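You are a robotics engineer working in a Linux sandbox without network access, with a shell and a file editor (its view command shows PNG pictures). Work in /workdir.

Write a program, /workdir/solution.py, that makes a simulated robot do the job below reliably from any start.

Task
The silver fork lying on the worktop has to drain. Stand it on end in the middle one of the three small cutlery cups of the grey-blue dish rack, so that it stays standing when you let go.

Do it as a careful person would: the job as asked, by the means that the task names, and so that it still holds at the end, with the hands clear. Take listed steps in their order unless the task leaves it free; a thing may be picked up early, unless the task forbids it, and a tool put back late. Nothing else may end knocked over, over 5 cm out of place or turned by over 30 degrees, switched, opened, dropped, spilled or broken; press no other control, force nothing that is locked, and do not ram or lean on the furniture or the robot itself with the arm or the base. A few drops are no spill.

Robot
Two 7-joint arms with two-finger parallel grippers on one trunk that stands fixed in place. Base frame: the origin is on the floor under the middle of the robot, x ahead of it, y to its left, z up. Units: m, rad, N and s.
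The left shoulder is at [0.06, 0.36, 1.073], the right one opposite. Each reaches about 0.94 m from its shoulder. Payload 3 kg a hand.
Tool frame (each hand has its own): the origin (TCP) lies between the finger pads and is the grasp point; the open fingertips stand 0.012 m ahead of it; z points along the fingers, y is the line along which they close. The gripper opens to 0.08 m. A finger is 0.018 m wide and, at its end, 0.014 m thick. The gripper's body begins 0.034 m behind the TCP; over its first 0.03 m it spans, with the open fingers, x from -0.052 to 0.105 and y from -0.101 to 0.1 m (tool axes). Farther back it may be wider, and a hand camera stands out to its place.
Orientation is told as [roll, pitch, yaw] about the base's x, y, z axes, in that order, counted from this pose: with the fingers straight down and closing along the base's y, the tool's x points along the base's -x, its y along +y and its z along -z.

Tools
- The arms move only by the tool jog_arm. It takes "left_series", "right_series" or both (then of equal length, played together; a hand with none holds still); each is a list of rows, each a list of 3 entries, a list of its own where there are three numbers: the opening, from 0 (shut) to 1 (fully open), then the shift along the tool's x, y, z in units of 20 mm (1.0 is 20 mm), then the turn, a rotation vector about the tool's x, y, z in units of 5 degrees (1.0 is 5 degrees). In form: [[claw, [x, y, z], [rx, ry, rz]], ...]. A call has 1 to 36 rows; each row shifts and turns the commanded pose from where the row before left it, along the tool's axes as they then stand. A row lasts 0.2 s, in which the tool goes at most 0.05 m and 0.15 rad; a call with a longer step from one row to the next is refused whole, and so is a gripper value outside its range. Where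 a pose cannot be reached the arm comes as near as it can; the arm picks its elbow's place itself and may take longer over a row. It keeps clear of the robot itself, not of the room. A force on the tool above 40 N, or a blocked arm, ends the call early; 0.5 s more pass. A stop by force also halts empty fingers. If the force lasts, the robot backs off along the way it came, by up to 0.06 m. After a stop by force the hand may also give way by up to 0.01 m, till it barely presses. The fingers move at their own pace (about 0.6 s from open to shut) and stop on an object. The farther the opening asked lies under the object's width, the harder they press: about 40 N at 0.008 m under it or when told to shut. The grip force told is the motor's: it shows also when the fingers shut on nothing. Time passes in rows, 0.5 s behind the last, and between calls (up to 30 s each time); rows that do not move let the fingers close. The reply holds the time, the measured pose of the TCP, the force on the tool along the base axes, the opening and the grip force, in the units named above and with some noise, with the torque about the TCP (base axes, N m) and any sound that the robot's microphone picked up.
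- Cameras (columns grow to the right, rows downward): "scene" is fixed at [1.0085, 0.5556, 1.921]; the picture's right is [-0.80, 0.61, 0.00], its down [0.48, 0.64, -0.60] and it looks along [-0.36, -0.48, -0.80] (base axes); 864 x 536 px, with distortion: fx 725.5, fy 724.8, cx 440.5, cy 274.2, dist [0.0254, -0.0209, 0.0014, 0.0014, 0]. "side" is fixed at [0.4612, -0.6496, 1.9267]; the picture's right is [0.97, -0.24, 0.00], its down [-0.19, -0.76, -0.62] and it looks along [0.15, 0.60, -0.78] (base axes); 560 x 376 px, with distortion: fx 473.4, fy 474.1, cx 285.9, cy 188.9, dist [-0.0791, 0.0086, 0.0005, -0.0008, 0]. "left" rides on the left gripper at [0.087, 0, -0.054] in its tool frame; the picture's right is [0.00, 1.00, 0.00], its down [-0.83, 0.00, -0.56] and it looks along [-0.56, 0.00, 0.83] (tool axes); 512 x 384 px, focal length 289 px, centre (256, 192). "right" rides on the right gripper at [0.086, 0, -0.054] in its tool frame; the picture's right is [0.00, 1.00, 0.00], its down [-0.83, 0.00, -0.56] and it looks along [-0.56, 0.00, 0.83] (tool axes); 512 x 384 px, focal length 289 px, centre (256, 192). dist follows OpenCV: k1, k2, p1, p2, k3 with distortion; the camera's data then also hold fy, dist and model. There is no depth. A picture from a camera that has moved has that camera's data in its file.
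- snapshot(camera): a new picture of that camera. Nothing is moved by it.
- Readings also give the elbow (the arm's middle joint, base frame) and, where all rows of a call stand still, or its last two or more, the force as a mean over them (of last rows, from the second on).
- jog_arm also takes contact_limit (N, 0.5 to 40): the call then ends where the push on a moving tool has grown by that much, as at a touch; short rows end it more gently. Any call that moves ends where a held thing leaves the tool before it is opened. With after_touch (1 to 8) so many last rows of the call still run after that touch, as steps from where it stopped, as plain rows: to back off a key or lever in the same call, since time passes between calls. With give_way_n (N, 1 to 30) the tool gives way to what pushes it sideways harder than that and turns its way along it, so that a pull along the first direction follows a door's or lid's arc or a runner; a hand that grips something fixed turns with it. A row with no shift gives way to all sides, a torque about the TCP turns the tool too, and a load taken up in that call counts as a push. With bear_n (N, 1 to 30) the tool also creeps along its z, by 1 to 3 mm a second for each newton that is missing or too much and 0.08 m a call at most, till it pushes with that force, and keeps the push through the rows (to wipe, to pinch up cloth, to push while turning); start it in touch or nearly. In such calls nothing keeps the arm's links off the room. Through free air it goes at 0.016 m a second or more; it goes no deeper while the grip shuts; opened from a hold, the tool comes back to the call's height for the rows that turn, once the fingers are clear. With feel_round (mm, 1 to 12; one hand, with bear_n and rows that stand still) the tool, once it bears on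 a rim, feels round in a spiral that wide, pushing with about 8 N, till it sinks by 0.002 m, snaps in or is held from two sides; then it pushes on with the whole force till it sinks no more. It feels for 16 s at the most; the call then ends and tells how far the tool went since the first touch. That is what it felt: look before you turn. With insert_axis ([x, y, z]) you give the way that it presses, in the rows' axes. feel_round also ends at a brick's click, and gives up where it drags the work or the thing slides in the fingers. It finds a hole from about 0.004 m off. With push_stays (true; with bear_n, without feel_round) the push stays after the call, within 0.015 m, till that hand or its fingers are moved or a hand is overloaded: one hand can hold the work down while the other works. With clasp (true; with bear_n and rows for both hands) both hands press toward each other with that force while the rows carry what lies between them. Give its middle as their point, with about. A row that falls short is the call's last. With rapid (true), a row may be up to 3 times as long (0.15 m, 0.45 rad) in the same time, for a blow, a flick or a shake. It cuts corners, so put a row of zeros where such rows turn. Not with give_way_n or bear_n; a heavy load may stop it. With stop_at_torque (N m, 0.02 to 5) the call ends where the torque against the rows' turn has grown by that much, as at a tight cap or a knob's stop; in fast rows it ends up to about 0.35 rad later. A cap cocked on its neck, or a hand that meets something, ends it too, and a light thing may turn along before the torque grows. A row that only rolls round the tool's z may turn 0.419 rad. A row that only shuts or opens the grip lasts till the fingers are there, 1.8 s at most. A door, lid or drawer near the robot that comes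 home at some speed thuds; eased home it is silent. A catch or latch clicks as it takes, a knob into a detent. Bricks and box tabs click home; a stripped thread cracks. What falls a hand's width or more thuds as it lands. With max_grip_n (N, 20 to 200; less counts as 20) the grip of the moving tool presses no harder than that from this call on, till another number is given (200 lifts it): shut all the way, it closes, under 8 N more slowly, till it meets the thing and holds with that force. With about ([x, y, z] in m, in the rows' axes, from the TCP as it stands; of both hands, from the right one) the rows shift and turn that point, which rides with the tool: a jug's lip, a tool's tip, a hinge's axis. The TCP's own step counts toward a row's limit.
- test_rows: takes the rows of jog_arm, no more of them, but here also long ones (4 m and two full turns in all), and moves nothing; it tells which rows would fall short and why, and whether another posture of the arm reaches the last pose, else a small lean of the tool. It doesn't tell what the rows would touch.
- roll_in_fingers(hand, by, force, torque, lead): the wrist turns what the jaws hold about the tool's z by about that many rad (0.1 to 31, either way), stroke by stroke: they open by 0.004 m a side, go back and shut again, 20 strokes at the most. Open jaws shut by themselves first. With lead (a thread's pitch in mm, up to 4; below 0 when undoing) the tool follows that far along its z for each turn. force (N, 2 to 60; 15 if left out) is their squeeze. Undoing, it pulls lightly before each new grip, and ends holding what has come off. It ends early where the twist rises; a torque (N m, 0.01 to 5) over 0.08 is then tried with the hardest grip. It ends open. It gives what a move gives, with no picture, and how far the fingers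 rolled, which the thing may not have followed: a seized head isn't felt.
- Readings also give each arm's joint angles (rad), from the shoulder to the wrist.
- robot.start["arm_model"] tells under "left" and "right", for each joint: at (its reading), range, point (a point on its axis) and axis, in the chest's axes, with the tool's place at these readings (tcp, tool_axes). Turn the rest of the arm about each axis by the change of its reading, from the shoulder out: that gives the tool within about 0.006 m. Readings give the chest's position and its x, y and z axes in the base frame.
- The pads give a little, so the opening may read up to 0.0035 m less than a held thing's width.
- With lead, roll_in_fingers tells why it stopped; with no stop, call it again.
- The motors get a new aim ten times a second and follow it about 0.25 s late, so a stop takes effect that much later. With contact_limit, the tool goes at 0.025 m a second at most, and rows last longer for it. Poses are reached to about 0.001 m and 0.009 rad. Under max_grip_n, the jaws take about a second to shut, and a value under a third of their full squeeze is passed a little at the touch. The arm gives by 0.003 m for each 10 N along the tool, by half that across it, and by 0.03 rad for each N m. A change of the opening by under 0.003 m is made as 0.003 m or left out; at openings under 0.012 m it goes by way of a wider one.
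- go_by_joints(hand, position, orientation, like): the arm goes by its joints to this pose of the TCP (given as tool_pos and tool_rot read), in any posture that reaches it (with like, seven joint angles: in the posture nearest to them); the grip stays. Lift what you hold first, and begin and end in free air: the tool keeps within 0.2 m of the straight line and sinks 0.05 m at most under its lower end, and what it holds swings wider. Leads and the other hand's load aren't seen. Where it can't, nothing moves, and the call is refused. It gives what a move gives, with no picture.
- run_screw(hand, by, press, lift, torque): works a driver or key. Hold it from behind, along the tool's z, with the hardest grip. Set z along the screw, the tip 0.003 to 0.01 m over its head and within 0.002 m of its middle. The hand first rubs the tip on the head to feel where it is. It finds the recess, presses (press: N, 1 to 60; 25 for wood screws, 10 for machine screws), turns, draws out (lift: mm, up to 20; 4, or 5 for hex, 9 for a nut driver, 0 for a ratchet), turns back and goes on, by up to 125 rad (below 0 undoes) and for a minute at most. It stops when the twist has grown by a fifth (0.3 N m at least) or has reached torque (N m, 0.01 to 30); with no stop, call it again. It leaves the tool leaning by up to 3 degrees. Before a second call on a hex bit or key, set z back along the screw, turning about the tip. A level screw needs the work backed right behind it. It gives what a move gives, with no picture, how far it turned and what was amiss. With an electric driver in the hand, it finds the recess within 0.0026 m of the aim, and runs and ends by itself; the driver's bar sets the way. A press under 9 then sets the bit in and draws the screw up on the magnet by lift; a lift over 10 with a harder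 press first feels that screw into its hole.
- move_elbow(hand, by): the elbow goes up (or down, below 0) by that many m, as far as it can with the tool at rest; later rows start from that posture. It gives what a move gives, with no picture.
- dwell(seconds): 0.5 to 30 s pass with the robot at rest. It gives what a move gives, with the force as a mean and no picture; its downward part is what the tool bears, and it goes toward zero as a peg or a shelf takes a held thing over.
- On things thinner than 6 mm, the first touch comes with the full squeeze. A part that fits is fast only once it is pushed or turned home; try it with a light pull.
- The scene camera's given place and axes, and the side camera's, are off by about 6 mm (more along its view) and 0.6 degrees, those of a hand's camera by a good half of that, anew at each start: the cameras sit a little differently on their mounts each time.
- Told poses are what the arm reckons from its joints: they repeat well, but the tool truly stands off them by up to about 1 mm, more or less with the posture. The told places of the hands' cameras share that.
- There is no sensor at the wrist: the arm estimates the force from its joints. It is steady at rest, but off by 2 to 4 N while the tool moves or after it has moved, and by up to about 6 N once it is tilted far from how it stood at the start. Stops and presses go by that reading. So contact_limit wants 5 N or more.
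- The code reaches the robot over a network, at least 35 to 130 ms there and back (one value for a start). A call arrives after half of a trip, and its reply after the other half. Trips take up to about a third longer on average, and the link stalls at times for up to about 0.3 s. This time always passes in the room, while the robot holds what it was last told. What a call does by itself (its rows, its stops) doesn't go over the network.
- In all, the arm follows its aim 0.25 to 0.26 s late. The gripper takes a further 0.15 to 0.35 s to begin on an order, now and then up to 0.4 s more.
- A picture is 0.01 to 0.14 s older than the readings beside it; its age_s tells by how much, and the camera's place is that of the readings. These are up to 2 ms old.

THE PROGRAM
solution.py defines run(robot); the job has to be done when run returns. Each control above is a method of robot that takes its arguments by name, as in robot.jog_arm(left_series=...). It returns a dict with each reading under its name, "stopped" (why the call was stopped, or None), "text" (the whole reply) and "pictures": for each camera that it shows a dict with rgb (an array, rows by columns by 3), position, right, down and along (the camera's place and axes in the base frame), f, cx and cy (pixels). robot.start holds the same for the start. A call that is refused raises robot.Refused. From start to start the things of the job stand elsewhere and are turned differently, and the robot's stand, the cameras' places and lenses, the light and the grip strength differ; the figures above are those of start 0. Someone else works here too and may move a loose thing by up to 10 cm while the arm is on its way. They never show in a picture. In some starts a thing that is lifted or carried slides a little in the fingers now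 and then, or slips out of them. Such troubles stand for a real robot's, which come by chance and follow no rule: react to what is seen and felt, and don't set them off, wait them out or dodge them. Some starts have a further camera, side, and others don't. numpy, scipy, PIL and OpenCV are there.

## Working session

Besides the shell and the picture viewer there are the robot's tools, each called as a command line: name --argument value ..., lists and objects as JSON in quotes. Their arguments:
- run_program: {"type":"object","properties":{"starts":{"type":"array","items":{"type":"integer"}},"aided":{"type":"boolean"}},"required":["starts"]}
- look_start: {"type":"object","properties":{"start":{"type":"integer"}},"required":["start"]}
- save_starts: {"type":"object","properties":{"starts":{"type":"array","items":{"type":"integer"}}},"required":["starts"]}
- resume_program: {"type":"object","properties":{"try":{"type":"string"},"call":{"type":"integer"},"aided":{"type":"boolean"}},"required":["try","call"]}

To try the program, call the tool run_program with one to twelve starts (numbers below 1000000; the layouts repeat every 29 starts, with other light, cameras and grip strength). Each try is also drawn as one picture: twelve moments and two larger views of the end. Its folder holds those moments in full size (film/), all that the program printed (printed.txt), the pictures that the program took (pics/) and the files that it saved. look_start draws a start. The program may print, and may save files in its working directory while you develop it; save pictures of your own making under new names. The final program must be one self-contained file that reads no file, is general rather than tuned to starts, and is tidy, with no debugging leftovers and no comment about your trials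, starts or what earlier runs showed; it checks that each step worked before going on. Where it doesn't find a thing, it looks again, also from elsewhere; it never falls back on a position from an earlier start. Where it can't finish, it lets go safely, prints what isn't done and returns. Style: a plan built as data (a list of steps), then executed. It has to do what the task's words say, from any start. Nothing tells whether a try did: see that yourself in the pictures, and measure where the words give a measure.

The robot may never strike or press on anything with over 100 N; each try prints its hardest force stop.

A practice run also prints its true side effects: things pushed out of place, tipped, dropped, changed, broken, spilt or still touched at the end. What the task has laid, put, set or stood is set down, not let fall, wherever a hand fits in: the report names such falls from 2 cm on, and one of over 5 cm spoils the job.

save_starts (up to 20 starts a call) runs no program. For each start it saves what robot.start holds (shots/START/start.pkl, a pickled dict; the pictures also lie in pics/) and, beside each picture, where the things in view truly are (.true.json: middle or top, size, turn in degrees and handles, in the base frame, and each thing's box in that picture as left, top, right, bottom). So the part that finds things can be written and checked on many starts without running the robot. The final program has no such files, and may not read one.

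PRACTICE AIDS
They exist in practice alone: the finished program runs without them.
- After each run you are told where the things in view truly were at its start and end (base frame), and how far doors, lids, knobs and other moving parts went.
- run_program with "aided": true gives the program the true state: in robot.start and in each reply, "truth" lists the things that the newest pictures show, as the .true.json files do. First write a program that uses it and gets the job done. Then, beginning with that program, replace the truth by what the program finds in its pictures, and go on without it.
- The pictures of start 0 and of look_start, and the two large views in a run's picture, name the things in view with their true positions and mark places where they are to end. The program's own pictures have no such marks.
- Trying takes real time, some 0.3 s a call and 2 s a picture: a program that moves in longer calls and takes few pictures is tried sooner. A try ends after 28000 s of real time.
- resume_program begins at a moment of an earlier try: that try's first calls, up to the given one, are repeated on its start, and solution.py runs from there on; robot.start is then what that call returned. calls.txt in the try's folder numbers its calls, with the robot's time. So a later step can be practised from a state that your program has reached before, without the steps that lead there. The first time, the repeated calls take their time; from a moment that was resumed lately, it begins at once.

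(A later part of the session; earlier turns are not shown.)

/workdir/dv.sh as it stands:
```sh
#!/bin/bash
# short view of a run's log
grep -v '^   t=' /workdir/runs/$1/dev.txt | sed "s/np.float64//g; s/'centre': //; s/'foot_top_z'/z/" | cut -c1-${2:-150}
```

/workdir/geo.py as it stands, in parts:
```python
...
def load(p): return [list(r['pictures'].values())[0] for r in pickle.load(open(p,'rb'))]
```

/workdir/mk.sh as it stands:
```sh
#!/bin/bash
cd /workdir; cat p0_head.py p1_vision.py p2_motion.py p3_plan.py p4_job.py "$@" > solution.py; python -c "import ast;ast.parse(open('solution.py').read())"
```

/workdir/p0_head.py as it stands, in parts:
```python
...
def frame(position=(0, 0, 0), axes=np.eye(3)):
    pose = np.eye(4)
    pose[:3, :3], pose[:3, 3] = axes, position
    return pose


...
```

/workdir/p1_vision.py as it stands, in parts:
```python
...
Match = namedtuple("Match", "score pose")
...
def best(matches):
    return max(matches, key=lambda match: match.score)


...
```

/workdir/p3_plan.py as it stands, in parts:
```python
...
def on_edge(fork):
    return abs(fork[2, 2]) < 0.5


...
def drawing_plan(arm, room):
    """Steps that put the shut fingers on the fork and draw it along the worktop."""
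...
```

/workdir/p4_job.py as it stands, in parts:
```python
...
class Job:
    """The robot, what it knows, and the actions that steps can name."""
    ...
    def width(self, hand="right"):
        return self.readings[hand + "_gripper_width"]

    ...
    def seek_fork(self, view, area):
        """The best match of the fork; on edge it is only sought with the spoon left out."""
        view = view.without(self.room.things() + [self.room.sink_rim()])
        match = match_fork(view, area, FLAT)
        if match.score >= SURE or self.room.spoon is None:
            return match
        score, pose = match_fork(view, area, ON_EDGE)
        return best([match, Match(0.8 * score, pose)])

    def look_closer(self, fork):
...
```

```bash
cd /workdir && cat > dev_drag.py <<'EOF'

_hp = handling_plan
_N = [0]
def handling_plan(arm, room):
    _N[0] += 1
    if _N[0] <= 1:
        return drawing_plan(arm, room)
    if _N[0] == 2:
        raise KeyboardInterrupt
    return _hp(arm, room)
_r2 = run
def run(robot):
    try: _r2(robot)
    except KeyboardInterrupt: pass
EOF
./mk.sh dev_log.py dev_drag.py
```

```text
(no output)
```

run_program --starts '[6,3,19]' --aided true

```text
start 6: the program ran to its end; ended at 38 s after 20 calls; force stops 0; side effects: none; picture: runs/014_start6/film.png
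truly, at the start (base frame, m): fork middle [0.868, -0.122, 0.911], turned -14.0 degrees; second cutlery cup top [0.748, 0.176, 0.903], turned -90.0 degrees
truly, at the end (base frame, m): fork middle [0.894, -0.065, 0.911], turned -4.0 degrees; second cutlery cup top [0.748, 0.176, 0.903], turned -90.0 degrees; spoon middle [0.77, -0.3, 0.909], turned 0.0 degrees; waste knob middle [0.749, 0.501, 0.91], turned to 70.0 degrees (shut 0.0, open 70.0); toaster middle [0.982, -0.345, 0.993], turned -90.0 degrees; dish rack middle [0.954, 0.181, 0.943], turned -90.0 degrees; toaster lever middle [0.982, -0.397, 1.011], slid to -0.0 (shut 0.0, open 0.056)
truly, parts that move: waste knob turns from 0 (shut) to 70 (open) degrees: 70 at the start, 70 to 70 on the way, 70 at the end; toaster lever slides from 0 (shut) to 56 (open) mm: -0 at the start, -0 to -0 on the way, -0 at the end
Setback: the fork is no longer where it lay.

start 3: the program ran to its end; ended at 70 s after 29 calls; force stops 0; side effects: none; picture: runs/014_start3/film.png
truly, at the start (base frame, m): fork middle [0.661, 0.009, 0.911], turned -12.0 degrees; second cutlery cup top [0.648, 0.226, 0.903], turned -90.0 degrees; spoon middle [0.67, -0.25, 0.909], turned 0.0 degrees; toaster middle [0.882, -0.295, 0.993], turned -90.0 degrees; waste knob middle [0.649, 0.551, 0.91], turned to 70.0 degrees (shut 0.0, open 70.0)
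truly, at the end (base frame, m): fork middle [0.681, -0.09, 0.911], turned -6.0 degrees; second cutlery cup top [0.648, 0.226, 0.903], turned -90.0 degrees; spoon middle [0.67, -0.25, 0.909], turned 0.0 degrees; toaster middle [0.882, -0.295, 0.993], turned -90.0 degrees; waste knob middle [0.649, 0.551, 0.91], turned to 70.0 degrees (shut 0.0, open 70.0); dish rack middle [0.854, 0.231, 0.943], turned -90.0 degrees
truly, parts that move: waste knob turns from 0 (shut) to 70 (open) degrees: 70 at the start, 70 to 70 on the way, 70 at the end

start 19: the program ran to its end; ended at 51 s after 27 calls; force stops 0; side effects: none; picture: runs/014_start19/film.png
truly, at the start (base frame, m): fork middle [0.739, -0.271, 0.911], turned -162.0 degrees; second cutlery cup top [0.698, 0.126, 0.903], turned -90.0 degrees; tea towel middle [0.27, -0.908, 0.902], its own corners [[0.103, -0.794, 0.901], [0.105, -0.799, 0.902], [0.112, -0.798, 0.904], [0.116, -0.798, 0.906]], 26% lying open; waste knob middle [0.699, 0.451, 0.91], turned to 70.0 degrees (shut 0.0, open 70.0); dish rack middle [0.904, 0.132, 0.943], turned -90.0 degrees
truly, at the end (base frame, m): fork middle [0.729, -0.207, 0.911], turned -164.0 degrees; second cutlery cup top [0.698, 0.126, 0.903], turned -90.0 degrees; spoon middle [0.72, -0.35, 0.909], turned 0.0 degrees; waste knob middle [0.699, 0.451, 0.91], turned to 70.0 degrees (shut 0.0, open 70.0); toaster middle [0.932, -0.395, 0.993], turned -90.0 degrees; dish rack middle [0.904, 0.132, 0.943], turned -90.0 degrees
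truly, parts that move: waste knob turns from 0 (shut) to 70 (open) degrees: 70 at the start, 70 to 70 on the way, 70 at the end
```

```bash
cd /workdir && for s in 6 3 19; do echo == $s; sed "s/np.float64//g" runs/014_start$s/dev.txt | awk '/STEP find_cutlery/{p=1} p' | cut -c1-210; done
```

```text
== 6
STEP find_cutlery []
   t=11.3 go r [0.7165, -0.1327, 1.126] [-0.002, 0.106, -0.002] q [0.3, 0.56, 0.04, 1.11, 0.01, 1.57, 0.33] dq 0.00 F [-0.4, -0.3, 0.0] w 0.08  
   look 2 t=-1.0 right {'centre': [0.868, -0.122, 0.911], 'yaw': -14.0, 'tilt': 0, 'foot_top_z': [0.9, 0.922]}
      M match_fork 0.50 [0.868, -0.1223, 0.9] -13.7  err 0.1 -0.3 0.3
      M match_spoon 0.65 [0.772, -0.2998, 0.9] -0.5  
STEP open_to [0]
   t=22.8 jog r [0.7165, -0.1328, 1.1262] [-0.002, 0.106, -0.002] q [0.3, 0.56, 0.04, 1.11, 0.01, 1.57, 0.33]  F [-0.5, -0.7, 0.2] w 0.0  
STEP travel ['right', [0.25, 0.81, 0.14, 1.13, -0.29, 1.0, -2.43]]
   t=24.8 go r [0.7524, -0.1258, 1.08] [-0.032, 0.028, 0.948] q [0.27, 0.62, 0.1, 1.15, -0.1, 1.38, -0.58] dq 0.02 F [-0.4, 0.3, 1.0] w 0.0  
   t=26.7 go r [0.7892, -0.119, 1.0348] [-0.106, 0.105, 1.913] q [0.25, 0.7, 0.14, 1.16, -0.22, 1.18, -1.49] dq 0.03 F [-1.2, -0.1, 1.0] w 0.0  
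   t=28.7 go r [0.8246, -0.1118, 0.9898] [-0.002, 0.267, 2.904] q [0.22, 0.81, 0.19, 1.13, -0.33, 1.0, -2.42] dq 0.05 F [-0.9, 0.5, -0.1] w 0.0  
STEP press_on [-0.05, 0, 15]
   look 3 t=-1.0 right {'centre': [0.891, -0.072, 0.911], 'yaw': -4.0, 'tilt': 0, 'foot_top_z': [0.9, 0.922]}
      M follow_lying 0.01 [0.8573, -0.1275, 0.9] -17.1  err -29.8 -57.7 -13.1 share 0.63
PRINT Setback: the fork is no longer where it lay.
STEP let_go []
STEP lift_clear []
STEP open_to [0.08]
   t=31.5 jog r [0.8246, -0.1119, 0.9895] [0.0, 0.264, 2.904] q [0.22, 0.82, 0.19, 1.13, -0.33, 1.01, -2.42]  F [-0.7, 0.4, 0.1] w 0.0796  
STEP find_rack []
   look 4 t=-1.0 left {'centre': [0.894, -0.065, 0.911], 'yaw': -4.0, 'tilt': 0, 'foot_top_z': [0.9, 0.922]}
      M follow_rack 0.70 [0.7464, 0.1794, 0.988] -0.1  moved 2.3 mm 0.1 deg
STEP find_toaster []
STEP find_cutlery []
   t=33.9 go r [0.7886, -0.1188, 1.0354] [-0.107, 0.115, 1.911] q [0.27, 0.7, 0.12, 1.16, -0.21, 1.18, -1.49] dq 0.01 F [0.3, 0.1, -0.3] w 0.0796  
   t=35.8 go r [0.7528, -0.1259, 1.0803] [-0.037, 0.024, 0.943] q [0.3, 0.62, 0.06, 1.15, -0.08, 1.37, -0.58] dq 0.01 F [-0.2, 0.3, -0.3] w 0.0796  
   t=37.8 go r [0.7163, -0.1323, 1.1265] [0.0, 0.099, 0.0] q [0.32, 0.55, 0.01, 1.12, 0.03, 1.56, 0.32] dq 0.01 F [0.5, 0.7, 0.1] w 0.0796  
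   look 5 t=-1.0 right {'centre': [0.894, -0.065, 0.911], 'yaw': -4.0, 'tilt': 0, 'foot_top_z': [0.9, 0.922]}
      M match_fork 0.55 [0.8914, -0.0642, 0.9] -4.5  err -2.6 0.6 -0.5
      M match_spoon 0.65 [0.7723, -0.2996, 0.9] -0.4  
== 3
STEP find_cutlery []
   t=13.1 go r [0.6196, -0.0822, 1.1261] [-0.002, 0.105, 0.0] q [0.38, 0.27, 0.08, 1.55, 0.02, 1.42, 0.45] dq 0.01 F [1.5, 1.4, 1.9] w 0.0799  
   look 2 t=-1.0 right {'centre': [0.661, 0.009, 0.911], 'yaw': -12.0, 'tilt': 0, 'foot_top_z': [0.9, 0.922]}
      M match_fork 0.33 [0.6597, 0.0089, 0.9] -11.5  err -1.2 -0.4 0.5
   t=21.1 go r [0.655, 0.0009, 1.0182] [0.0, 0.106, 1.047] q [0.45, 0.57, 0.14, 1.37, -0.13, 1.3, -0.43] dq 0.04 F [0.3, 1.0, -0.8] w 0.0799  
   look 3 t=-1.0 right {'centre': [0.661, 0.009, 0.911], 'yaw': -12.0, 'tilt': 0, 'foot_top_z': [0.9, 0.922]}
      M match_fork 0.54 [0.6599, 0.0078, 0.9] -12.6  err -0.8 -1.4 -0.6
      M match_spoon 0.46 [0.6687, -0.249, 0.9] -1.0  
STEP open_to [0]
   t=29.8 jog r [0.6549, 0.0007, 1.0183] [0.0, 0.105, 1.045] q [0.45, 0.57, 0.14, 1.37, -0.13, 1.3, -0.43]  F [0.8, 1.7, -1.3] w 0.0  
STEP travel ['right', [0.34, 0.31, 0.25, 2.05, -0.64, 0.34, -2.32]]
   t=31.9 go r [0.6336, 0.0099, 1.004] [-0.201, 0.206, 2.161] q [0.37, 0.39, 0.26, 1.78, -0.42, 0.82, -1.31] dq 0.05 F [-1.0, 0.5, -0.1] w 0.0  
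   t=33.9 go r [0.613, 0.0194, 0.9909] [-0.002, 0.527, -2.838] q [0.3, 0.31, 0.29, 2.05, -0.66, 0.34, -2.31] dq 0.03 F [-0.3, -0.9, -0.4] w 0.0  
STEP press_on [-0.05, 30, 30]
   look 4 t=-1.0 right {'centre': [0.661, 0.009, 0.911], 'yaw': -12.0, 'tilt': 0, 'foot_top_z': [0.9, 0.922]}
      M follow_lying 0.75 [0.6604, 0.0092, 0.9] -12.3  err -0.6 0.1 -0.3 share 0.88
   t=37.7 jog r [0.6125, 0.0197, 0.9257] [0.004, 0.524, -2.831] q [0.39, 0.43, 0.18, 2.04, -0.85, 0.25, -2.14]  F [-0.9, -0.1, -0.5] w 0.0  
   t=39.9 jog r [0.6134, 0.0201, 0.9213] [0.004, 0.524, -2.831] q [0.39, 0.44, 0.17, 2.03, -0.86, 0.24, -2.13]  F [-1.0, 1.2, 0.7] w 0.0 stopped in row 8 (right hand): the force on the tool changed by as much a
STEP draw [[0.02, -0.11, 0.0]]
   t=45.0 jog r [0.6331, -0.0845, 0.9213] [-0.002, 0.524, -2.829] q [0.17, 0.37, 0.21, 2.17, -0.82, 0.12, -2.33]  F [-1.0, 1.6, 8.0] w 0.0  
STEP lift_clear []
   t=46.6 jog r [0.6334, -0.0867, 0.979] [-0.002, 0.522, -2.829] q [0.01, 0.25, 0.39, 2.2, -0.6, 0.22, -2.53]  F [-1.0, 0.4, -0.7] w 0.0  
STEP let_go []
STEP lift_clear []
   t=47.4 jog r [0.6336, -0.087, 0.9849] [-0.002, 0.522, -2.829] q [0.0, 0.24, 0.41, 2.2, -0.57, 0.23, -2.55]  F [-1.4, -0.4, -1.2] w 0.0  
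STEP open_to [0.08]
   t=49.1 jog r [0.6334, -0.0869, 0.9847] [-0.002, 0.522, -2.836] q [0.0, 0.24, 0.4, 2.2, -0.58, 0.23, -2.54]  F [-2.0, 0.9, 0.2] w 0.0799  
STEP find_rack []
   look 5 t=-1.0 left {'centre': [0.681, -0.09, 0.911], 'yaw': -6.0, 'tilt': 0, 'foot_top_z': [0.9, 0.922]}
      M follow_rack 0.59 [0.6485, 0.2289, 0.988] 0.1  moved 1.1 mm 0.1 deg
STEP find_toaster []
STEP find_cutlery []
   t=51.7 go r [0.629, -0.0857, 1.0324] [-0.281, 0.218, 2.191] q [0.17, 0.17, 0.31, 2.06, -0.37, 0.63, -1.49] dq 0.00 F [-0.5, 0.4, -0.9] w 0.0799  
   t=53.8 go r [0.6239, -0.0843, 1.0792] [-0.146, -0.026, 1.066] q [0.24, 0.18, 0.25, 1.84, -0.18, 1.02, -0.49] dq 0.05 F [-0.3, -0.3, 0.2] w 0.0799  
   t=55.8 go r [0.6188, -0.0822, 1.1262] [0.0, 0.103, 0.002] q [0.35, 0.27, 0.11, 1.56, 0.02, 1.41, 0.46] dq 0.04 F [-0.4, 1.9, 0.9] w 0.0799  
   look 6 t=-1.0 right {'centre': [0.681, -0.09, 0.911], 'yaw': -6.0, 'tilt': 0, 'foot_top_z': [0.9, 0.922]}
      M match_fork 0.32 [0.6781, -0.089, 0.9] -6.7  err -3.0 0.7 -0.7
      M match_fork 0.38 [0.7607, -0.0641, 0.9102] -152.6 DOWN err 76.6 34.1 -146.6
   t=68.6 go r [0.6465, -0.0893, 1.0722] [0.0, 0.093, 0.517] q [0.36, 0.36, 0.09, 1.56, -0.04, 1.31, -0.06] dq 0.01 F [0.4, 1.6, 0.6] w 0.0799  
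   t=70.1 go r [0.6737, -0.0973, 1.0182] [0.002, 0.103, 1.051] q [0.36, 0.46, 0.07, 1.55, -0.1, 1.22, -0.59] dq 0.03 F [-0.5, 0.9, 0.1] w 0.0799  
   look 7 t=-1.0 right {'centre': [0.681, -0.09, 0.911], 'yaw': -6.0, 'tilt': 0, 'foot_top_z': [0.9, 0.922]}
      M match_fork 0.54 [0.6806, -0.09, 0.9] -7.1  err -0.4 -0.0 -1.1
      M match_spoon 0.46 [0.6696, -0.2488, 0.9] -1.1  
== 19
STEP find_cutlery []
   t=14.3 go r [0.6675, -0.183, 1.1261] [-0.002, 0.106, 0.0] q [0.27, 0.3, 0.0, 1.5, 0.03, 1.44, 0.27] dq 0.00 F [-0.7, -1.9, -0.2] w 0.0799  
   look 2 t=-1.0 right {'centre': [0.739, -0.271, 0.911], 'yaw': -162.0, 'tilt': 0, 'foot_top_z': [0.9, 0.922]}
      M match_fork 0.63 [0.7387, -0.2711, 0.9] -162.8  err 0.3 -0.0 -0.8
      M match_spoon 0.57 [0.7213, -0.3501, 0.9] -1.3  
STEP open_to [0]
   t=26.4 jog r [0.6675, -0.1824, 1.1261] [-0.002, 0.105, 0.0] q [0.27, 0.3, 0.0, 1.5, 0.03, 1.44, 0.27]  F [-0.5, -2.5, 0.1] w 0.0  
STEP travel ['right', [0.37, 0.66, -0.16, 1.38, -0.48, 1.13, -1.41]]
   t=27.7 go r [0.6686, -0.1975, 1.1891] [-0.077, 0.087, 0.347] q [0.26, 0.29, 0.03, 1.36, -0.09, 1.57, -0.05] dq 0.04 F [-0.3, -0.9, -0.2] w 0.0  
   t=28.9 go r [0.6925, -0.2126, 1.1621] [-0.145, 0.139, 0.698] q [0.31, 0.34, -0.03, 1.37, -0.18, 1.5, -0.41] dq 0.02 F [-0.9, -0.1, -3.1] w 0.0  
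   t=30.1 go r [0.7169, -0.2275, 1.1347] [-0.185, 0.251, 1.061] q [0.29, 0.39, -0.01, 1.38, -0.31, 1.42, -0.74] dq 0.06 F [-1.9, -0.5, -0.5] w 0.0  
   t=31.4 go r [0.7405, -0.2424, 1.1073] [-0.141, 0.396, 1.44] q [0.32, 0.45, -0.04, 1.38, -0.41, 1.35, -1.09] dq 0.06 F [-1.1, -0.3, 0.5] w 0.0  
   t=32.5 go r [0.7871, -0.2578, 0.9907] [0.001, 0.525, 1.871] q [0.36, 0.66, -0.15, 1.37, -0.48, 1.13, -1.41] dq 0.01 F [-1.9, -0.9, -0.3] w 0.0  
STEP press_on [-0.05, 90, 30]
   look 3 t=-1.0 right {'centre': [0.739, -0.271, 0.911], 'yaw': -162.0, 'tilt': 0, 'foot_top_z': [0.9, 0.922]}
      M follow_lying 0.80 [0.74, -0.271, 0.9] -162.0  err -1.0 0.3 0.0 share 0.94
   t=36.4 jog r [0.7882, -0.2576, 0.9261] [0.002, 0.525, 1.885] q [0.35, 0.74, -0.14, 1.42, -0.51, 1.02, -1.36]  F [0.3, -1.8, 2.3] w 0.0  
   t=38.8 jog r [0.7882, -0.2572, 0.9221] [0.002, 0.525, 1.887] q [0.35, 0.74, -0.14, 1.42, -0.51, 1.02, -1.36]  F [0.8, -0.4, 3.7] w 0.0 stopped in row 9 (right hand): the force on the tool changed by as much 
STEP draw [[-0.01, 0.07, 0.0]]
   t=42.3 jog r [0.7797, -0.1954, 0.9207] [-0.009, 0.524, 1.88] q [0.42, 0.78, -0.12, 1.35, -0.5, 1.08, -1.29]  F [1.8, -7.8, 16.0] w 0.0  
STEP lift_clear []
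   t=43.9 jog r [0.7783, -0.1929, 0.9765] [0.0, 0.52, 1.885] q [0.42, 0.71, -0.11, 1.32, -0.49, 1.18, -1.34]  F [-0.1, -3.3, -0.5] w 0.0  
STEP let_go []
STEP lift_clear []
   t=44.6 jog r [0.7784, -0.1929, 0.9842] [0.0, 0.52, 1.885] q [0.42, 0.7, -0.11, 1.31, -0.49, 1.19, -1.35]  F [-1.3, -1.3, -1.4] w 0.0  
STEP open_to [0.08]
   t=46.6 jog r [0.7783, -0.193, 0.9842] [0.0, 0.522, 1.885] q [0.42, 0.7, -0.11, 1.31, -0.49, 1.19, -1.35]  F [-1.4, -1.3, -1.1] w 0.0799  
STEP find_rack []
   look 4 t=-1.0 left {'centre': [0.729, -0.207, 0.911], 'yaw': -164.0, 'tilt': 0, 'foot_top_z': [0.9, 0.922]}
      M follow_rack 0.62 [0.6971, 0.129, 0.988] -0.1  moved 1.5 mm 0.2 deg
STEP find_toaster []
STEP find_cutlery []
   t=48.8 go r [0.7229, -0.1881, 1.0558] [-0.164, 0.199, 0.887] q [0.35, 0.49, -0.04, 1.41, -0.24, 1.32, -0.52] dq 0.01 F [0.0, -2.2, -1.3] w 0.0799  
   t=50.8 go r [0.6676, -0.1822, 1.1264] [0.003, 0.101, 0.0] q [0.28, 0.3, -0.01, 1.5, 0.03, 1.43, 0.27] dq 0.01 F [-0.5, 0.0, -1.0] w 0.0799  
   look 5 t=-1.0 right {'centre': [0.729, -0.207, 0.911], 'yaw': -164.0, 'tilt': 0, 'foot_top_z': [0.9, 0.922]}
      M match_fork 0.65 [0.729, -0.2069, 0.9] -164.2  err -0.0 -0.1 -0.2
      M match_spoon 0.57 [0.7212, -0.3498, 0.9] -1.2  
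```

```bash
cd /workdir && python - <<'EOF'
s=open('p4_job.py').read()
a='''        return best([match, Match(0.8 * score, pose)])
'''
b='''        return Match(0.8 * score, pose) if 0.8 * score >= SURE else match
'''
assert a in s; open('p4_job.py','w').write(s.replace(a,b))
EOF
head -60 runs/013_start16/calls.txt | cut -c1-120 | tail -42; ./dv.sh 013_start16 130 | sed -n 28,62p
```

```text
19 46.0 s go_by_joints
20 48.0 s go_by_joints
21 49.9 s go_by_joints
22 50.0 s snapshot
23 53.2 s jog_arm
24 53.3 s snapshot
25 55.2 s jog_arm
26 58.1 s jog_arm
27 58.9 s jog_arm
28 59.0 s snapshot
29 60.5 s jog_arm
30 62.5 s jog_arm
31 63.9 s jog_arm
32 63.9 s snapshot
33 66.3 s go_by_joints
34 68.4 s go_by_joints
35 70.4 s go_by_joints
36 72.5 s go_by_joints
37 72.5 s snapshot
38 80.1 s go_by_joints
39 80.2 s snapshot
40 85.9 s go_by_joints
41 86.0 s snapshot
42 94.8 s go_by_joints
43 96.7 s go_by_joints
44 96.7 s snapshot
45 103.0 s snapshot
46 105.0 s go_by_joints
47 105.2 s snapshot
48 112.4 s go_by_joints
49 112.5 s snapshot
50 117.7 s go_by_joints
51 117.7 s snapshot
52 124.4 s go_by_joints
53 124.4 s snapshot
54 130.1 s go_by_joints
55 131.7 s go_by_joints
56 131.8 s snapshot
57 137.6 s snapshot
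58 139.6 s go_by_joints
59 139.6 s snapshot
60 147.1 s go_by_joints
      M match_spoon 0.64 [0.7205, -0.2502, 0.9] -1.0  
STEP open_to [(0.0399)]
STEP travel ['right', [-0.03, 1.17, 0.88, 0.9, -0.71, 0.84, -3.34]]
STEP close_in [Grip(along=-0.06, facing=-1, tilt=30, skew=-30), 0.02]
   look 6 t=-1.0 right {[0.844, -0.068, 0.911], 'yaw': -104.0, 'tilt': 0, z: [0.9, 0.922]}
      M follow_lying 0.83 [0.8438, -0.0672, 0.9] -103.9  err -0.8 -0.3 0.1 share 0.43
STEP close_in [Grip(along=-0.06, facing=-1, tilt=30, skew=-30), 0.006]
   look 7 t=-1.0 right {[0.844, -0.068, 0.911], 'yaw': -104.0, 'tilt': 0, z: [0.9, 0.922]}
      M follow_lying 0.83 [0.8445, -0.0674, 0.9] -103.7  err -0.7 0.3 0.3 share 0.28
STEP feel_for_worktop []
STEP take_hold [Grip(along=-0.06, facing=-1, tilt=30, skew=-30)]
   look 8 t=-1.0 right {[0.844, -0.068, 0.911], 'yaw': -104.0, 'tilt': 0, z: [0.9, 0.922]}
PRINT Setback: the fingers did not close on the fork.
STEP let_go []
STEP lift_clear []
STEP find_rack []
   look 9 t=-1.0 left {[0.815, -0.05, 0.909], 'yaw': -128.0, 'tilt': 99, z: [0.89, 0.928]}
      M follow_rack 0.69 [0.6957, 0.2299, 0.988] -0.0  moved 3.7 mm 0.3 deg
STEP find_toaster []
STEP find_cutlery []
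   look 10 t=-1.0 right {[0.815, -0.05, 0.909], 'yaw': -128.0, 'tilt': 99, z: [0.89, 0.928]}
      M match_fork 0.33 [0.7343, -0.2499, 0.9] 1.5  err 207.2 59.4 129.5
   look 11 t=-1.0 right {[0.815, -0.05, 0.909], 'yaw': -128.0, 'tilt': 99, z: [0.89, 0.928]}
      M match_fork 0.35 [0.7368, -0.2501, 0.9] 0.3  err 205.8 61.6 128.3
   look 12 t=-1.0 right {[0.815, -0.05, 0.909], 'yaw': -128.0, 'tilt': 99, z: [0.89, 0.928]}
      M match_fork 0.27 [0.962, 0.0435, 0.9] -176.1  err -164.1 58.3 -48.1
   look 13 t=-1.0 right {[0.815, -0.05, 0.909], 'yaw': -128.0, 'tilt': 99, z: [0.89, 0.928]}
      M match_fork 0.25 [0.984, 0.0641, 0.9] -4.6  err -194.0 62.9 123.4
PRINT Setback: the fork was not found on the worktop.
STEP let_go []
STEP lift_clear []
STEP find_rack []
   look 14 t=-1.0 left {[0.815, -0.05, 0.909], 'yaw': -128.0, 'tilt': 99, z: [0.89, 0.928]}
      M follow_rack 0.69 [0.6957, 0.2299, 0.988] -0.1  moved 3.8 mm 0.4 deg
STEP find_toaster []
```

```bash
cd /workdir && cat > dev_resume.py <<'EOF'

_init = Job.__init__
def _init2(self, robot):
    d = pickle.load(open('/workdir/shots/%d/start.pkl' % RES_START, 'rb'))
    class R: start = d
    _init(self, R)
    self.robot = robot; self.readings = robot.start; self.opening = self.width()
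    if RES_SPOON: self.room.spoon = frame((*RES_SPOON, .9))
Job.__init__ = _init2
EOF
echo "RES_START=16; RES_SPOON=(0.7205,-0.2502)" > dev_x.py; ./mk.sh dev_log.py dev_x.py dev_resume.py
```

```text
(no output)
```

resume_program --try "013_start16" --call 36 --aided true

```text
start 16: the program ran to its end; ended at 297 s after 113 calls; force stops 0; side effects: none; picture: runs/015_start16/film.png
truly, at the start (base frame, m): fork middle [0.783, -0.085, 0.911], turned -107.0 degrees; second cutlery cup top [0.698, 0.226, 0.903], turned -90.0 degrees; spoon middle [0.72, -0.25, 0.909], turned 0.0 degrees
truly, at the end (base frame, m): fork middle [0.718, 0.229, 0.996], turned -174.0 degrees; dish rack middle [0.904, 0.231, 0.943], turned -90.0 degrees
truly, parts that move: waste knob turns from 0 (shut) to 70 (open) degrees: 70 at the start, 70 to 70 on the way, 70 at the end; toaster lever slides from 0 (shut) to 56 (open) mm: -0 at the start, -0 to -0 on the way, -0 at the end
Setback: the fork slipped out of the fingers.
Setback: the fork slipped out of the fingers.
The fork stands in the middle cup.
```

```bash
cd /workdir && ./dv.sh 015_start16 140 | grep -v "find_rack\|find_toaster\|follow_rack\|let_go\|lift_clear\|open_to"
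```

```text
   look 0 t=-1.0 left {[0.815, -0.05, 0.909], 'yaw': -128.0, 'tilt': 99, z: [0.89, 0.928]}
      M match_rack 0.84 [0.6971, 0.2259, 0.988] 0.1  
   look 1 t=-1.0 right {[0.815, -0.05, 0.909], 'yaw': -128.0, 'tilt': 99, z: [0.89, 0.928]}
      M match_toaster 0.88 [0.85, -0.2212, 1.005] 1.4  
STEP find_cutlery []
   look 2 t=-1.0 right {[0.815, -0.05, 0.909], 'yaw': -128.0, 'tilt': 99, z: [0.89, 0.928]}
      M match_fork 0.30 [0.8223, -0.0494, 0.9132] -131.1 DOWN err -5.0 5.4 -3.1
      M match_fork 0.55 [0.8252, -0.0576, 0.9102] -125.5 DOWN err -0.3 12.7 2.5
      M match_spoon 0.63 [0.721, -0.2503, 0.9] -0.8  
STEP travel ['right', [0.64, 0.94, -0.23, 0.92, -0.61, 1.4, -1.36]]
STEP press_on [0.05, 60, 45]
   look 3 t=-1.0 right {[0.815, -0.05, 0.909], 'yaw': -128.0, 'tilt': 99, z: [0.89, 0.928]}
      M follow_lying 0.78 [0.8275, -0.0559, 0.9102] -127.6 DOWN err -3.1 13.5 0.4 share 0.57
STEP draw [[0.02, -0.02, 0.0]]
   look 4 t=-1.0 left {[0.831, -0.062, 0.911], 'yaw': -128.0, 'tilt': 0, z: [0.9, 0.922]}
STEP find_cutlery []
   look 5 t=-1.0 right {[0.831, -0.062, 0.911], 'yaw': -128.0, 'tilt': 0, z: [0.9, 0.922]}
      M match_fork 0.59 [0.831, -0.0609, 0.9] -127.7  err -0.9 -0.6 0.3
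      M match_spoon 0.62 [0.7213, -0.2503, 0.9] -0.8  
STEP travel ['right', [0.32, 1.13, 0.1, 0.57, 0.05, 1.22, -0.57]]
STEP close_in [Grip(along=-0.02, facing=1, tilt=-15), 0.02]
   look 6 t=-1.0 right {[0.831, -0.062, 0.911], 'yaw': -128.0, 'tilt': 0, z: [0.9, 0.922]}
      M follow_lying 0.82 [0.8322, -0.0613, 0.9] -128.4  err -1.3 0.6 -0.4 share 0.49
STEP close_in [Grip(along=-0.02, facing=1, tilt=-15), 0.006]
   look 7 t=-1.0 right {[0.831, -0.062, 0.911], 'yaw': -128.0, 'tilt': 0, z: [0.9, 0.922]}
      M follow_lying 0.75 [0.8314, -0.0613, 0.9] -128.1  err -0.8 -0.1 -0.1 share 0.59
STEP feel_for_worktop []
STEP take_hold [Grip(along=-0.02, facing=1, tilt=-15)]
   look 8 t=-1.0 right {[0.831, -0.062, 0.911], 'yaw': -128.0, 'tilt': 0, z: [0.9, 0.922]}
      M follow_lying 0.72 [0.8315, -0.0614, 0.9] -127.8  err -0.8 0.0 0.2 share 0.65
STEP rise [0.035]
STEP check_hold []
   look 9 t=-1.0 right {[0.831, -0.062, 0.946], 'yaw': -128.0, 'tilt': 0, z: [0.935, 0.957]}
      M follow_held 0.78 [0.8318, -0.0609, 0.9351] -128.2  moved 0.3 mm 0.9 deg share 0.31
STEP travel ['right', [0.27, 0.59, 0.09, 1.58, 0.25, 0.91, -1.41], (0, 0, 0.025, 0.05)]
STEP lay_down []
   look 10 t=-1.0 left {[0.717, -0.105, 0.911], 'yaw': -88.0, 'tilt': 0, z: [0.9, 0.922]}
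STEP find_cutlery []
   look 11 t=-1.0 right {[0.717, -0.105, 0.911], 'yaw': -88.0, 'tilt': 0, z: [0.9, 0.922]}
      M match_fork 0.64 [0.7163, -0.1042, 0.9] -87.9  err -0.8 -0.7 0.1
      M match_spoon 0.63 [0.7213, -0.2503, 0.9] -0.9  
STEP travel ['right', [0.61, 0.8, -0.12, 1.1, -0.38, 1.5, -1.02]]
STEP close_in [Grip(along=-0.03, facing=1, tilt=30), 0.02]
   look 12 t=-1.0 right {[0.717, -0.105, 0.911], 'yaw': -88.0, 'tilt': 0, z: [0.9, 0.922]}
      M follow_lying 0.86 [0.7172, -0.1042, 0.9] -87.4  err -0.8 0.2 0.6 share 1.00
STEP close_in [Grip(along=-0.03, facing=1, tilt=30), 0.006]
   look 13 t=-1.0 right {[0.717, -0.105, 0.911], 'yaw': -88.0, 'tilt': 0, z: [0.9, 0.922]}
      M follow_lying 0.89 [0.717, -0.1041, 0.9] -87.3  err -0.9 0.0 0.7 share 0.72
STEP feel_for_worktop []
STEP take_hold [Grip(along=-0.03, facing=1, tilt=30)]
   look 14 t=-1.0 right {[0.717, -0.105, 0.911], 'yaw': -88.0, 'tilt': 0, z: [0.9, 0.922]}
      M follow_lying 0.88 [0.7174, -0.1044, 0.9] -87.8  err -0.6 0.4 0.2 share 0.58
STEP rise [0.035]
PRINT Setback: the fork slipped out of the fingers.
   look 15 t=-1.0 left {[0.716, -0.102, 0.911], 'yaw': -87.0, 'tilt': 0, z: [0.9, 0.922]}
STEP find_cutlery []
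   look 16 t=-1.0 right {[0.716, -0.102, 0.911], 'yaw': -87.0, 'tilt': 0, z: [0.9, 0.922]}
      M match_fork 0.62 [0.7156, -0.1016, 0.9] -87.4  err -0.4 -0.3 -0.4
      M match_spoon 0.64 [0.7217, -0.2501, 0.9] -0.9  
STEP travel ['right', [0.61, 0.8, -0.12, 1.11, -0.38, 1.5, -1.02]]
STEP close_in [Grip(along=-0.03, facing=1, tilt=30), 0.02]
   look 17 t=-1.0 right {[0.716, -0.102, 0.911], 'yaw': -87.0, 'tilt': 0, z: [0.9, 0.922]}
      M follow_lying 0.86 [0.7157, -0.1016, 0.9] -87.1  err -0.4 -0.2 -0.1 share 1.00
STEP close_in [Grip(along=-0.03, facing=1, tilt=30), 0.006]
   look 18 t=-1.0 right {[0.716, -0.102, 0.911], 'yaw': -87.0, 'tilt': 0, z: [0.9, 0.922]}
      M follow_lying 0.89 [0.7165, -0.1018, 0.9] -86.9  err -0.1 0.5 0.1 share 0.72
STEP feel_for_worktop []
STEP take_hold [Grip(along=-0.03, facing=1, tilt=30)]
   look 19 t=-1.0 right {[0.716, -0.102, 0.911], 'yaw': -87.0, 'tilt': 0, z: [0.9, 0.922]}
      M follow_lying 0.88 [0.7164, -0.1016, 0.9] -87.3  err -0.3 0.5 -0.3 share 0.58
STEP rise [0.035]
STEP check_hold []
   look 20 t=-1.0 right {[0.716, -0.102, 0.946], 'yaw': -87.0, 'tilt': 0, z: [0.935, 0.957]}
      M follow_held 0.93 [0.7161, -0.1017, 0.9358] -87.5  moved 0.7 mm 0.5 deg share 0.46
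STEP carry_to_cup []
PRINT Setback: the fork slipped out of the fingers.
   look 21 t=-1.0 left {[0.72, -0.08, 0.911], 'yaw': -92.0, 'tilt': 0, z: [0.9, 0.922]}
STEP find_cutlery []
   look 22 t=-1.0 right {[0.72, -0.08, 0.911], 'yaw': -92.0, 'tilt': 0, z: [0.9, 0.922]}
      M match_fork 0.61 [0.7193, -0.0799, 0.9] -92.0  err -0.1 -0.7 -0.0
      M match_spoon 0.63 [0.7206, -0.2502, 0.9] -0.8  
STEP travel ['right', [0.6, 0.95, -0.07, 0.83, -0.37, 1.66, -0.97]]
STEP close_in [Grip(along=-0.03, facing=1, tilt=30), 0.02]
   look 23 t=-1.0 right {[0.72, -0.08, 0.911], 'yaw': -92.0, 'tilt': 0, z: [0.9, 0.922]}
      M follow_lying 0.85 [0.7202, -0.0794, 0.9] -91.6  err -0.6 0.2 0.4 share 1.00
STEP close_in [Grip(along=-0.03, facing=1, tilt=30), 0.006]
   look 24 t=-1.0 right {[0.72, -0.08, 0.911], 'yaw': -92.0, 'tilt': 0, z: [0.9, 0.922]}
      M follow_lying 0.88 [0.7201, -0.08, 0.9] -91.5  err -0.0 0.1 0.5 share 0.73
STEP feel_for_worktop []
STEP take_hold [Grip(along=-0.03, facing=1, tilt=30)]
   look 25 t=-1.0 right {[0.72, -0.08, 0.911], 'yaw': -92.0, 'tilt': 0, z: [0.9, 0.922]}
      M follow_lying 0.88 [0.7206, -0.0797, 0.9] -92.0  err -0.3 0.6 -0.0 share 0.58
STEP rise [0.035]
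STEP check_hold []
   look 26 t=-1.0 right {[0.72, -0.08, 0.946], 'yaw': -92.0, 'tilt': 0, z: [0.935, 0.957]}
      M follow_held 0.93 [0.7199, -0.0786, 0.9364] -91.8  moved 1.3 mm 0.8 deg share 0.46
STEP carry_to_cup []
STEP aim_at_cup []
   look 27 t=-1.0 left {[0.699, 0.226, 1.108], 'yaw': -127.0, 'tilt': 90, z: [1.011, 1.206]}
   look 28 t=-1.0 right {[0.699, 0.226, 1.109], 'yaw': -116.0, 'tilt': 90, z: [1.011, 1.206]}
      M follow_held 0.81 [0.7089, 0.2262, 1.109] 3.4  moved 1.3 mm 1.5 deg share 0.46
STEP lower_into_cup []
STEP withdraw []
STEP check_standing []
   look 29 t=-1.0 right {[0.718, 0.229, 0.996], 'yaw': -174.0, 'tilt': 76, z: [0.899, 1.094]}
   look 30 t=-1.0 left {[0.718, 0.229, 0.996], 'yaw': -174.0, 'tilt': 76, z: [0.899, 1.094]}
      M match_standing 0.74 [0.7296, 0.2266, 0.993] -169.4  lean 14
PRINT The fork stands in the middle cup.
```

```bash
cd /workdir && cat > dev_x.py <<'EOF'
RES_START=16; RES_SPOON=(0.7205,-0.2502)
_hd = helpful_draws
def helpful_draws(room):
    return _hd(room)[::-1] if on_edge(room.fork) else _hd(room)
EOF
./mk.sh dev_log.py dev_x.py dev_resume.py
```

```text
(no output)
```

resume_program --try "013_start16" --call 36 --aided true

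```text
start 16: the program ran to its end; ended at 717 s after 171 calls; force stops 0; side effects: none; picture: runs/016_start16/film.png
truly, at the start (base frame, m): fork middle [0.783, -0.085, 0.911], turned -107.0 degrees; second cutlery cup top [0.698, 0.226, 0.903], turned -90.0 degrees; spoon middle [0.72, -0.25, 0.909], turned 0.0 degrees
truly, at the end (base frame, m): fork middle [0.723, 0.053, 0.909], turned -178.0 degrees; spoon middle [0.72, -0.25, 0.909], turned 0.0 degrees; toaster middle [0.932, -0.295, 0.993], turned -90.0 degrees; toaster lever middle [0.932, -0.346, 1.011], slid to -0.0 (shut 0.0, open 0.056); dish rack middle [0.905, 0.232, 0.943], turned -90.0 degrees
truly, parts that move: toaster lever slides from 0 (shut) to 56 (open) mm: -0 at the start, -0 to -0 on the way, -0 at the end; waste knob turns from 0 (shut) to 70 (open) degrees: 70 at the start, 70 to 70 on the way, 70 at the end
Setback: the fork was not found on the worktop.
Setback: the fork was not found on the worktop.
Setback: the fork was not found on the worktop.
Setback: the fork was not found on the worktop.
Setback: the fork was not found on the worktop.
Not done: the fork does not stand in the middle cup.
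```

```bash
cd /workdir && ./dv.sh 016_start16 140 | grep -v "find_rack\|find_toaster\|follow_rack\|let_go\|lift_clear\|open_to\|match_spoon" | head -120
```

```text
   look 0 t=-1.0 left {[0.815, -0.05, 0.909], 'yaw': -128.0, 'tilt': 99, z: [0.89, 0.928]}
      M match_rack 0.83 [0.6971, 0.226, 0.988] 0.1  
   look 1 t=-1.0 right {[0.815, -0.05, 0.909], 'yaw': -128.0, 'tilt': 99, z: [0.89, 0.928]}
      M match_toaster 0.90 [0.85, -0.2212, 1.005] 0.4  
STEP find_cutlery []
   look 2 t=-1.0 right {[0.815, -0.05, 0.909], 'yaw': -128.0, 'tilt': 99, z: [0.89, 0.928]}
      M match_fork 0.32 [0.8227, -0.0498, 0.9132] -130.9 DOWN err -4.9 6.0 -2.9
      M match_fork 0.55 [0.8256, -0.0577, 0.9102] -125.6 DOWN err -0.5 13.1 2.4
STEP travel ['right', [0.32, 0.91, 0.05, 0.85, -0.04, 1.39, -1.11]]
STEP press_on [0.05, 30, 0]
   look 3 t=-1.0 right {[0.815, -0.05, 0.909], 'yaw': -128.0, 'tilt': 99, z: [0.89, 0.928]}
      M follow_lying 0.75 [0.8252, -0.0575, 0.9102] -127.8 DOWN err -0.4 12.7 0.2 share 1.00
STEP draw [[-0.02, 0.02, -0.0]]
   look 4 t=-1.0 left {[0.79, -0.032, 0.909], 'yaw': -128.0, 'tilt': 99, z: [0.89, 0.928]}
STEP find_cutlery []
   look 5 t=-1.0 right {[0.79, -0.032, 0.909], 'yaw': -128.0, 'tilt': 99, z: [0.89, 0.928]}
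      M match_fork 0.24 [0.7961, -0.032, 0.9132] -131.3 DOWN err -3.7 4.8 -3.3
      M match_fork 0.61 [0.8062, -0.0354, 0.9102] -124.6 DOWN err -7.3 14.9 3.4
STEP travel ['right', [0.46, 1.11, -0.08, 0.47, -0.16, 1.68, -1.08]]
STEP press_on [0.05, 30, 15]
   look 6 t=-1.0 right {[0.79, -0.032, 0.909], 'yaw': -128.0, 'tilt': 99, z: [0.89, 0.928]}
      M follow_lying 0.71 [0.8001, -0.0408, 0.9102] -127.9 DOWN err 0.7 13.4 0.1 share 0.89
STEP draw [[-0.02, 0.02, -0.0]]
   look 7 t=-1.0 left {[0.766, -0.017, 0.911], 'yaw': -129.0, 'tilt': 95, z: [0.895, 0.926]}
STEP find_cutlery []
   look 8 t=-1.0 right {[0.766, -0.017, 0.911], 'yaw': -129.0, 'tilt': 95, z: [0.895, 0.926]}
      M match_fork 0.22 [0.7721, -0.0167, 0.9132] -132.1 DOWN err -4.1 4.6 -3.1
      M match_fork 0.65 [0.7775, -0.0248, 0.9102] -127.5 DOWN err -1.2 13.8 1.5
STEP travel ['right', [0.46, 1.09, -0.06, 0.48, -0.07, 1.8, -0.5]]
STEP press_on [0.05, 0, 15]
   look 9 t=-1.0 right {[0.766, -0.017, 0.911], 'yaw': -129.0, 'tilt': 95, z: [0.895, 0.926]}
      M follow_lying 0.70 [0.7754, -0.0253, 0.9102] -128.8 DOWN err 0.5 12.5 0.2 share 0.72
STEP draw [[-0.02, 0.02, -0.0]]
   look 10 t=-1.0 left {[0.753, -0.008, 0.909], 'yaw': -139.0, 'tilt': 99, z: [0.89, 0.928]}
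STEP find_cutlery []
   look 11 t=-1.0 right {[0.753, -0.008, 0.909], 'yaw': -139.0, 'tilt': 99, z: [0.89, 0.928]}
      M match_fork 0.18 [0.593, -0.1625, 0.9] -96.5  err 222.1 11.6 42.5
      M match_fork 0.71 [0.7612, -0.0163, 0.9102] -137.4 DOWN err -0.7 11.7 1.6
   look 12 t=-1.0 right {[0.753, -0.008, 0.909], 'yaw': -139.0, 'tilt': 99, z: [0.89, 0.928]}
      M match_fork 0.28 [0.7522, -0.01, 0.9132] -141.5 DOWN err 1.9 1.0 -2.5
      M match_fork 0.56 [0.7598, -0.0189, 0.9102] -137.8 DOWN err 2.0 12.7 1.2
STEP travel ['right', [0.44, 0.9, 0.03, 0.82, -0.09, 1.68, -0.27]]
STEP press_on [0.05, 0, 15]
   look 13 t=-1.0 right {[0.753, -0.008, 0.909], 'yaw': -139.0, 'tilt': 99, z: [0.89, 0.928]}
      M follow_lying 0.74 [0.7615, -0.0164, 0.9102] -138.7 DOWN err -0.9 11.9 0.3 share 0.72
STEP draw [[-0.02, 0.02, -0.0]]
   look 14 t=-1.0 left {[0.74, 0.006, 0.909], 'yaw': -149.0, 'tilt': 99, z: [0.89, 0.928]}
STEP find_cutlery []
   look 15 t=-1.0 right {[0.74, 0.006, 0.909], 'yaw': -149.0, 'tilt': 99, z: [0.89, 0.928]}
      M match_fork 0.19 [0.5924, -0.1792, 0.9] -97.2  err 221.9 82.7 51.8
      M match_fork 0.63 [0.7466, -0.0038, 0.9102] -147.9 DOWN err -0.6 11.8 1.1
   look 16 t=-1.0 right {[0.74, 0.006, 0.909], 'yaw': -149.0, 'tilt': 99, z: [0.89, 0.928]}
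      M match_fork 0.25 [0.7381, 0.0043, 0.9132] -150.7 DOWN err 2.5 0.5 -1.7
      M match_fork 0.59 [0.7453, -0.0048, 0.9102] -147.4 DOWN err 1.0 12.0 1.6
STEP travel ['right', [0.43, 0.61, 0.07, 1.36, -0.04, 1.17, -0.07]]
STEP press_on [0.05, 0, 0]
   look 17 t=-1.0 right {[0.74, 0.006, 0.909], 'yaw': -149.0, 'tilt': 99, z: [0.89, 0.928]}
      M follow_lying 0.76 [0.747, -0.0035, 0.9102] -147.8 DOWN err -1.1 11.7 1.2 share 0.81
STEP draw [[-0.02, 0.02, -0.0]]
   look 18 t=-1.0 left {[0.73, 0.022, 0.909], 'yaw': -159.0, 'tilt': 99, z: [0.89, 0.928]}
STEP find_cutlery []
   look 19 t=-1.0 right {[0.73, 0.022, 0.909], 'yaw': -159.0, 'tilt': 99, z: [0.89, 0.928]}
      M match_fork 0.27 [0.7242, 0.0178, 0.9] -162.5  err 6.9 1.8 -3.5
      M match_fork 0.56 [0.7356, 0.0096, 0.9102] -159.2 DOWN err -0.8 13.6 -0.2
   look 20 t=-1.0 right {[0.73, 0.022, 0.909], 'yaw': -159.0, 'tilt': 99, z: [0.89, 0.928]}
      M match_fork 0.15 [0.7279, 0.0191, 0.9132] -160.8 DOWN err 3.0 2.0 -1.8
      M match_fork 0.65 [0.7332, 0.0093, 0.9102] -157.1 DOWN err 1.6 13.0 1.9
STEP travel ['right', [0.11, 0.43, 0.42, 1.87, -0.53, 0.39, -2.65]]
STEP press_on [0.05, 180, 30]
   look 21 t=-1.0 right {[0.73, 0.022, 0.909], 'yaw': -159.0, 'tilt': 99, z: [0.89, 0.928]}
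      M follow_lying 0.70 [0.7258, 0.0087, 0.9102] -158.0 DOWN err 8.7 10.9 1.0 share 0.67
STEP draw [[-0.01, 0.03, -0.0]]
   look 22 t=-1.0 left {[0.725, 0.038, 0.909], 'yaw': -168.0, 'tilt': 99, z: [0.89, 0.928]}
STEP find_cutlery []
   look 23 t=-1.0 right {[0.725, 0.038, 0.909], 'yaw': -168.0, 'tilt': 99, z: [0.89, 0.928]}
      M match_fork 0.19 [0.5928, -0.1787, 0.9] -97.1  err 174.3 184.5 70.9
      M match_fork 0.36 [0.6213, 0.0402, 0.9102] -116.5 DOWN err 101.0 -23.7 51.5
   look 24 t=-1.0 right {[0.725, 0.038, 0.909], 'yaw': -168.0, 'tilt': 99, z: [0.89, 0.928]}
      M match_fork 0.32 [0.7268, 0.0261, 0.9] -175.4  err 0.7 12.1 -7.4
      M match_fork 0.38 [0.6246, 0.0554, 0.9102] -118.0 DOWN err 94.5 -37.9 50.0
   look 25 t=-1.0 right {[0.725, 0.038, 0.909], 'yaw': -168.0, 'tilt': 99, z: [0.89, 0.928]}
      M match_fork 0.36 [0.7285, 0.031, 0.9] -171.0  err -2.0 7.6 -3.0
      M match_fork 0.61 [0.7255, 0.0242, 0.9102] -170.3 DOWN err 2.4 13.6 -2.3
STEP travel ['right', [-0.2, 0.56, 0.8, 1.84, -0.65, 0.44, -2.89]]
STEP press_on [0.05, 210, 30]
   look 26 t=-1.0 right {[0.725, 0.038, 0.909], 'yaw': -168.0, 'tilt': 99, z: [0.89, 0.928]}
      M follow_lying 0.76 [0.7246, 0.0265, 0.9102] -167.4 DOWN err 2.8 11.2 0.6 share 0.80
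STEP draw [[-0.01, 0.03, -0.0]]
   look 27 t=-1.0 left {[0.723, 0.053, 0.909], 'yaw': -178.0, 'tilt': 99, z: [0.89, 0.928]}
STEP find_cutlery []
   look 28 t=-1.0 right {[0.723, 0.053, 0.909], 'yaw': -178.0, 'tilt': 99, z: [0.89, 0.928]}
      M match_fork 0.17 [0.592, -0.1804, 0.9] -97.3  err 139.1 228.7 80.7
      M match_fork 0.37 [0.6181, 0.0719, 0.9102] -114.7 DOWN err 104.1 -22.5 63.3
   look 29 t=-1.0 right {[0.723, 0.053, 0.909], 'yaw': -178.0, 'tilt': 99, z: [0.89, 0.928]}
      M match_fork 0.16 [0.5989, 0.0617, 0.9] -83.9  err 123.7 -13.0 94.1
      M match_fork 0.37 [0.6171, 0.0014, 0.9102] -113.6 DOWN err 107.6 47.9 64.4
   look 30 t=-1.0 right {[0.723, 0.053, 0.909], 'yaw': -178.0, 'tilt': 99, z: [0.89, 0.928]}
      M match_fork 0.22 [0.5939, -0.2594, 0.9132] 96.0 DOWN err 139.9 307.8 -86.0
      M match_fork 0.40 [0.5871, -0.1918, 0.9102] 77.8 DOWN err 144.3 239.9 -104.2
   look 31 t=-1.0 right {[0.723, 0.053, 0.909], 'yaw': -178.0, 'tilt': 99, z: [0.89, 0.928]}
      M match_fork 0.20 [0.5903, -0.1696, 0.9] -97.3  err 140.4 217.8 80.7
      M match_fork 0.46 [0.5868, -0.176, 0.9102] 84.9 DOWN err 144.1 224.1 -97.1
PRINT Setback: the fork was not found on the worktop.
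   look 32 t=-1.0 left {[0.723, 0.053, 0.909], 'yaw': -178.0, 'tilt': 99, z: [0.89, 0.928]}
STEP find_cutlery []
   look 33 t=-1.0 right {[0.723, 0.053, 0.909], 'yaw': -178.0, 'tilt': 99, z: [0.89, 0.928]}
      M match_fork 0.18 [0.5924, -0.1784, 0.9] -96.9  err 138.6 226.7 81.1
      M match_fork 0.35 [0.621, -0.3155, 0.9102] 116.7 DOWN err 114.8 364.7 -65.3
   look 34 t=-1.0 right {[0.723, 0.053, 0.909], 'yaw': -178.0, 'tilt': 99, z: [0.89, 0.928]}
      M match_fork 0.15 [0.5984, 0.0592, 0.9132] -84.0 DOWN err 124.3 -10.5 94.0
      M match_fork 0.38 [0.6168, 0.0019, 0.9102] -113.3 DOWN err 107.9 47.4 64.7
   look 35 t=-1.0 right {[0.723, 0.053, 0.909], 'yaw': -178.0, 'tilt': 99, z: [0.89, 0.928]}
      M match_fork 0.22 [0.5935, -0.2638, 0.9132] 96.0 DOWN err 140.4 312.0 -86.0
      M match_fork 0.40 [0.5831, -0.2525, 0.9102] 75.1 DOWN err 150.5 300.4 -106.9
   look 36 t=-1.0 right {[0.723, 0.053, 0.909], 'yaw': -178.0, 'tilt': 99, z: [0.89, 0.928]}
      M match_fork 0.22 [0.5901, -0.163, 0.9] -97.7  err 140.3 211.3 80.3
      M match_fork 0.47 [0.5867, -0.1785, 0.9102] 84.8 DOWN err 144.3 226.6 -97.2
PRINT Setback: the fork was not found on the worktop.
   look 37 t=-1.0 left {[0.723, 0.053, 0.909], 'yaw': -178.0, 'tilt': 99, z: [0.89, 0.928]}
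STEP find_cutlery []
```

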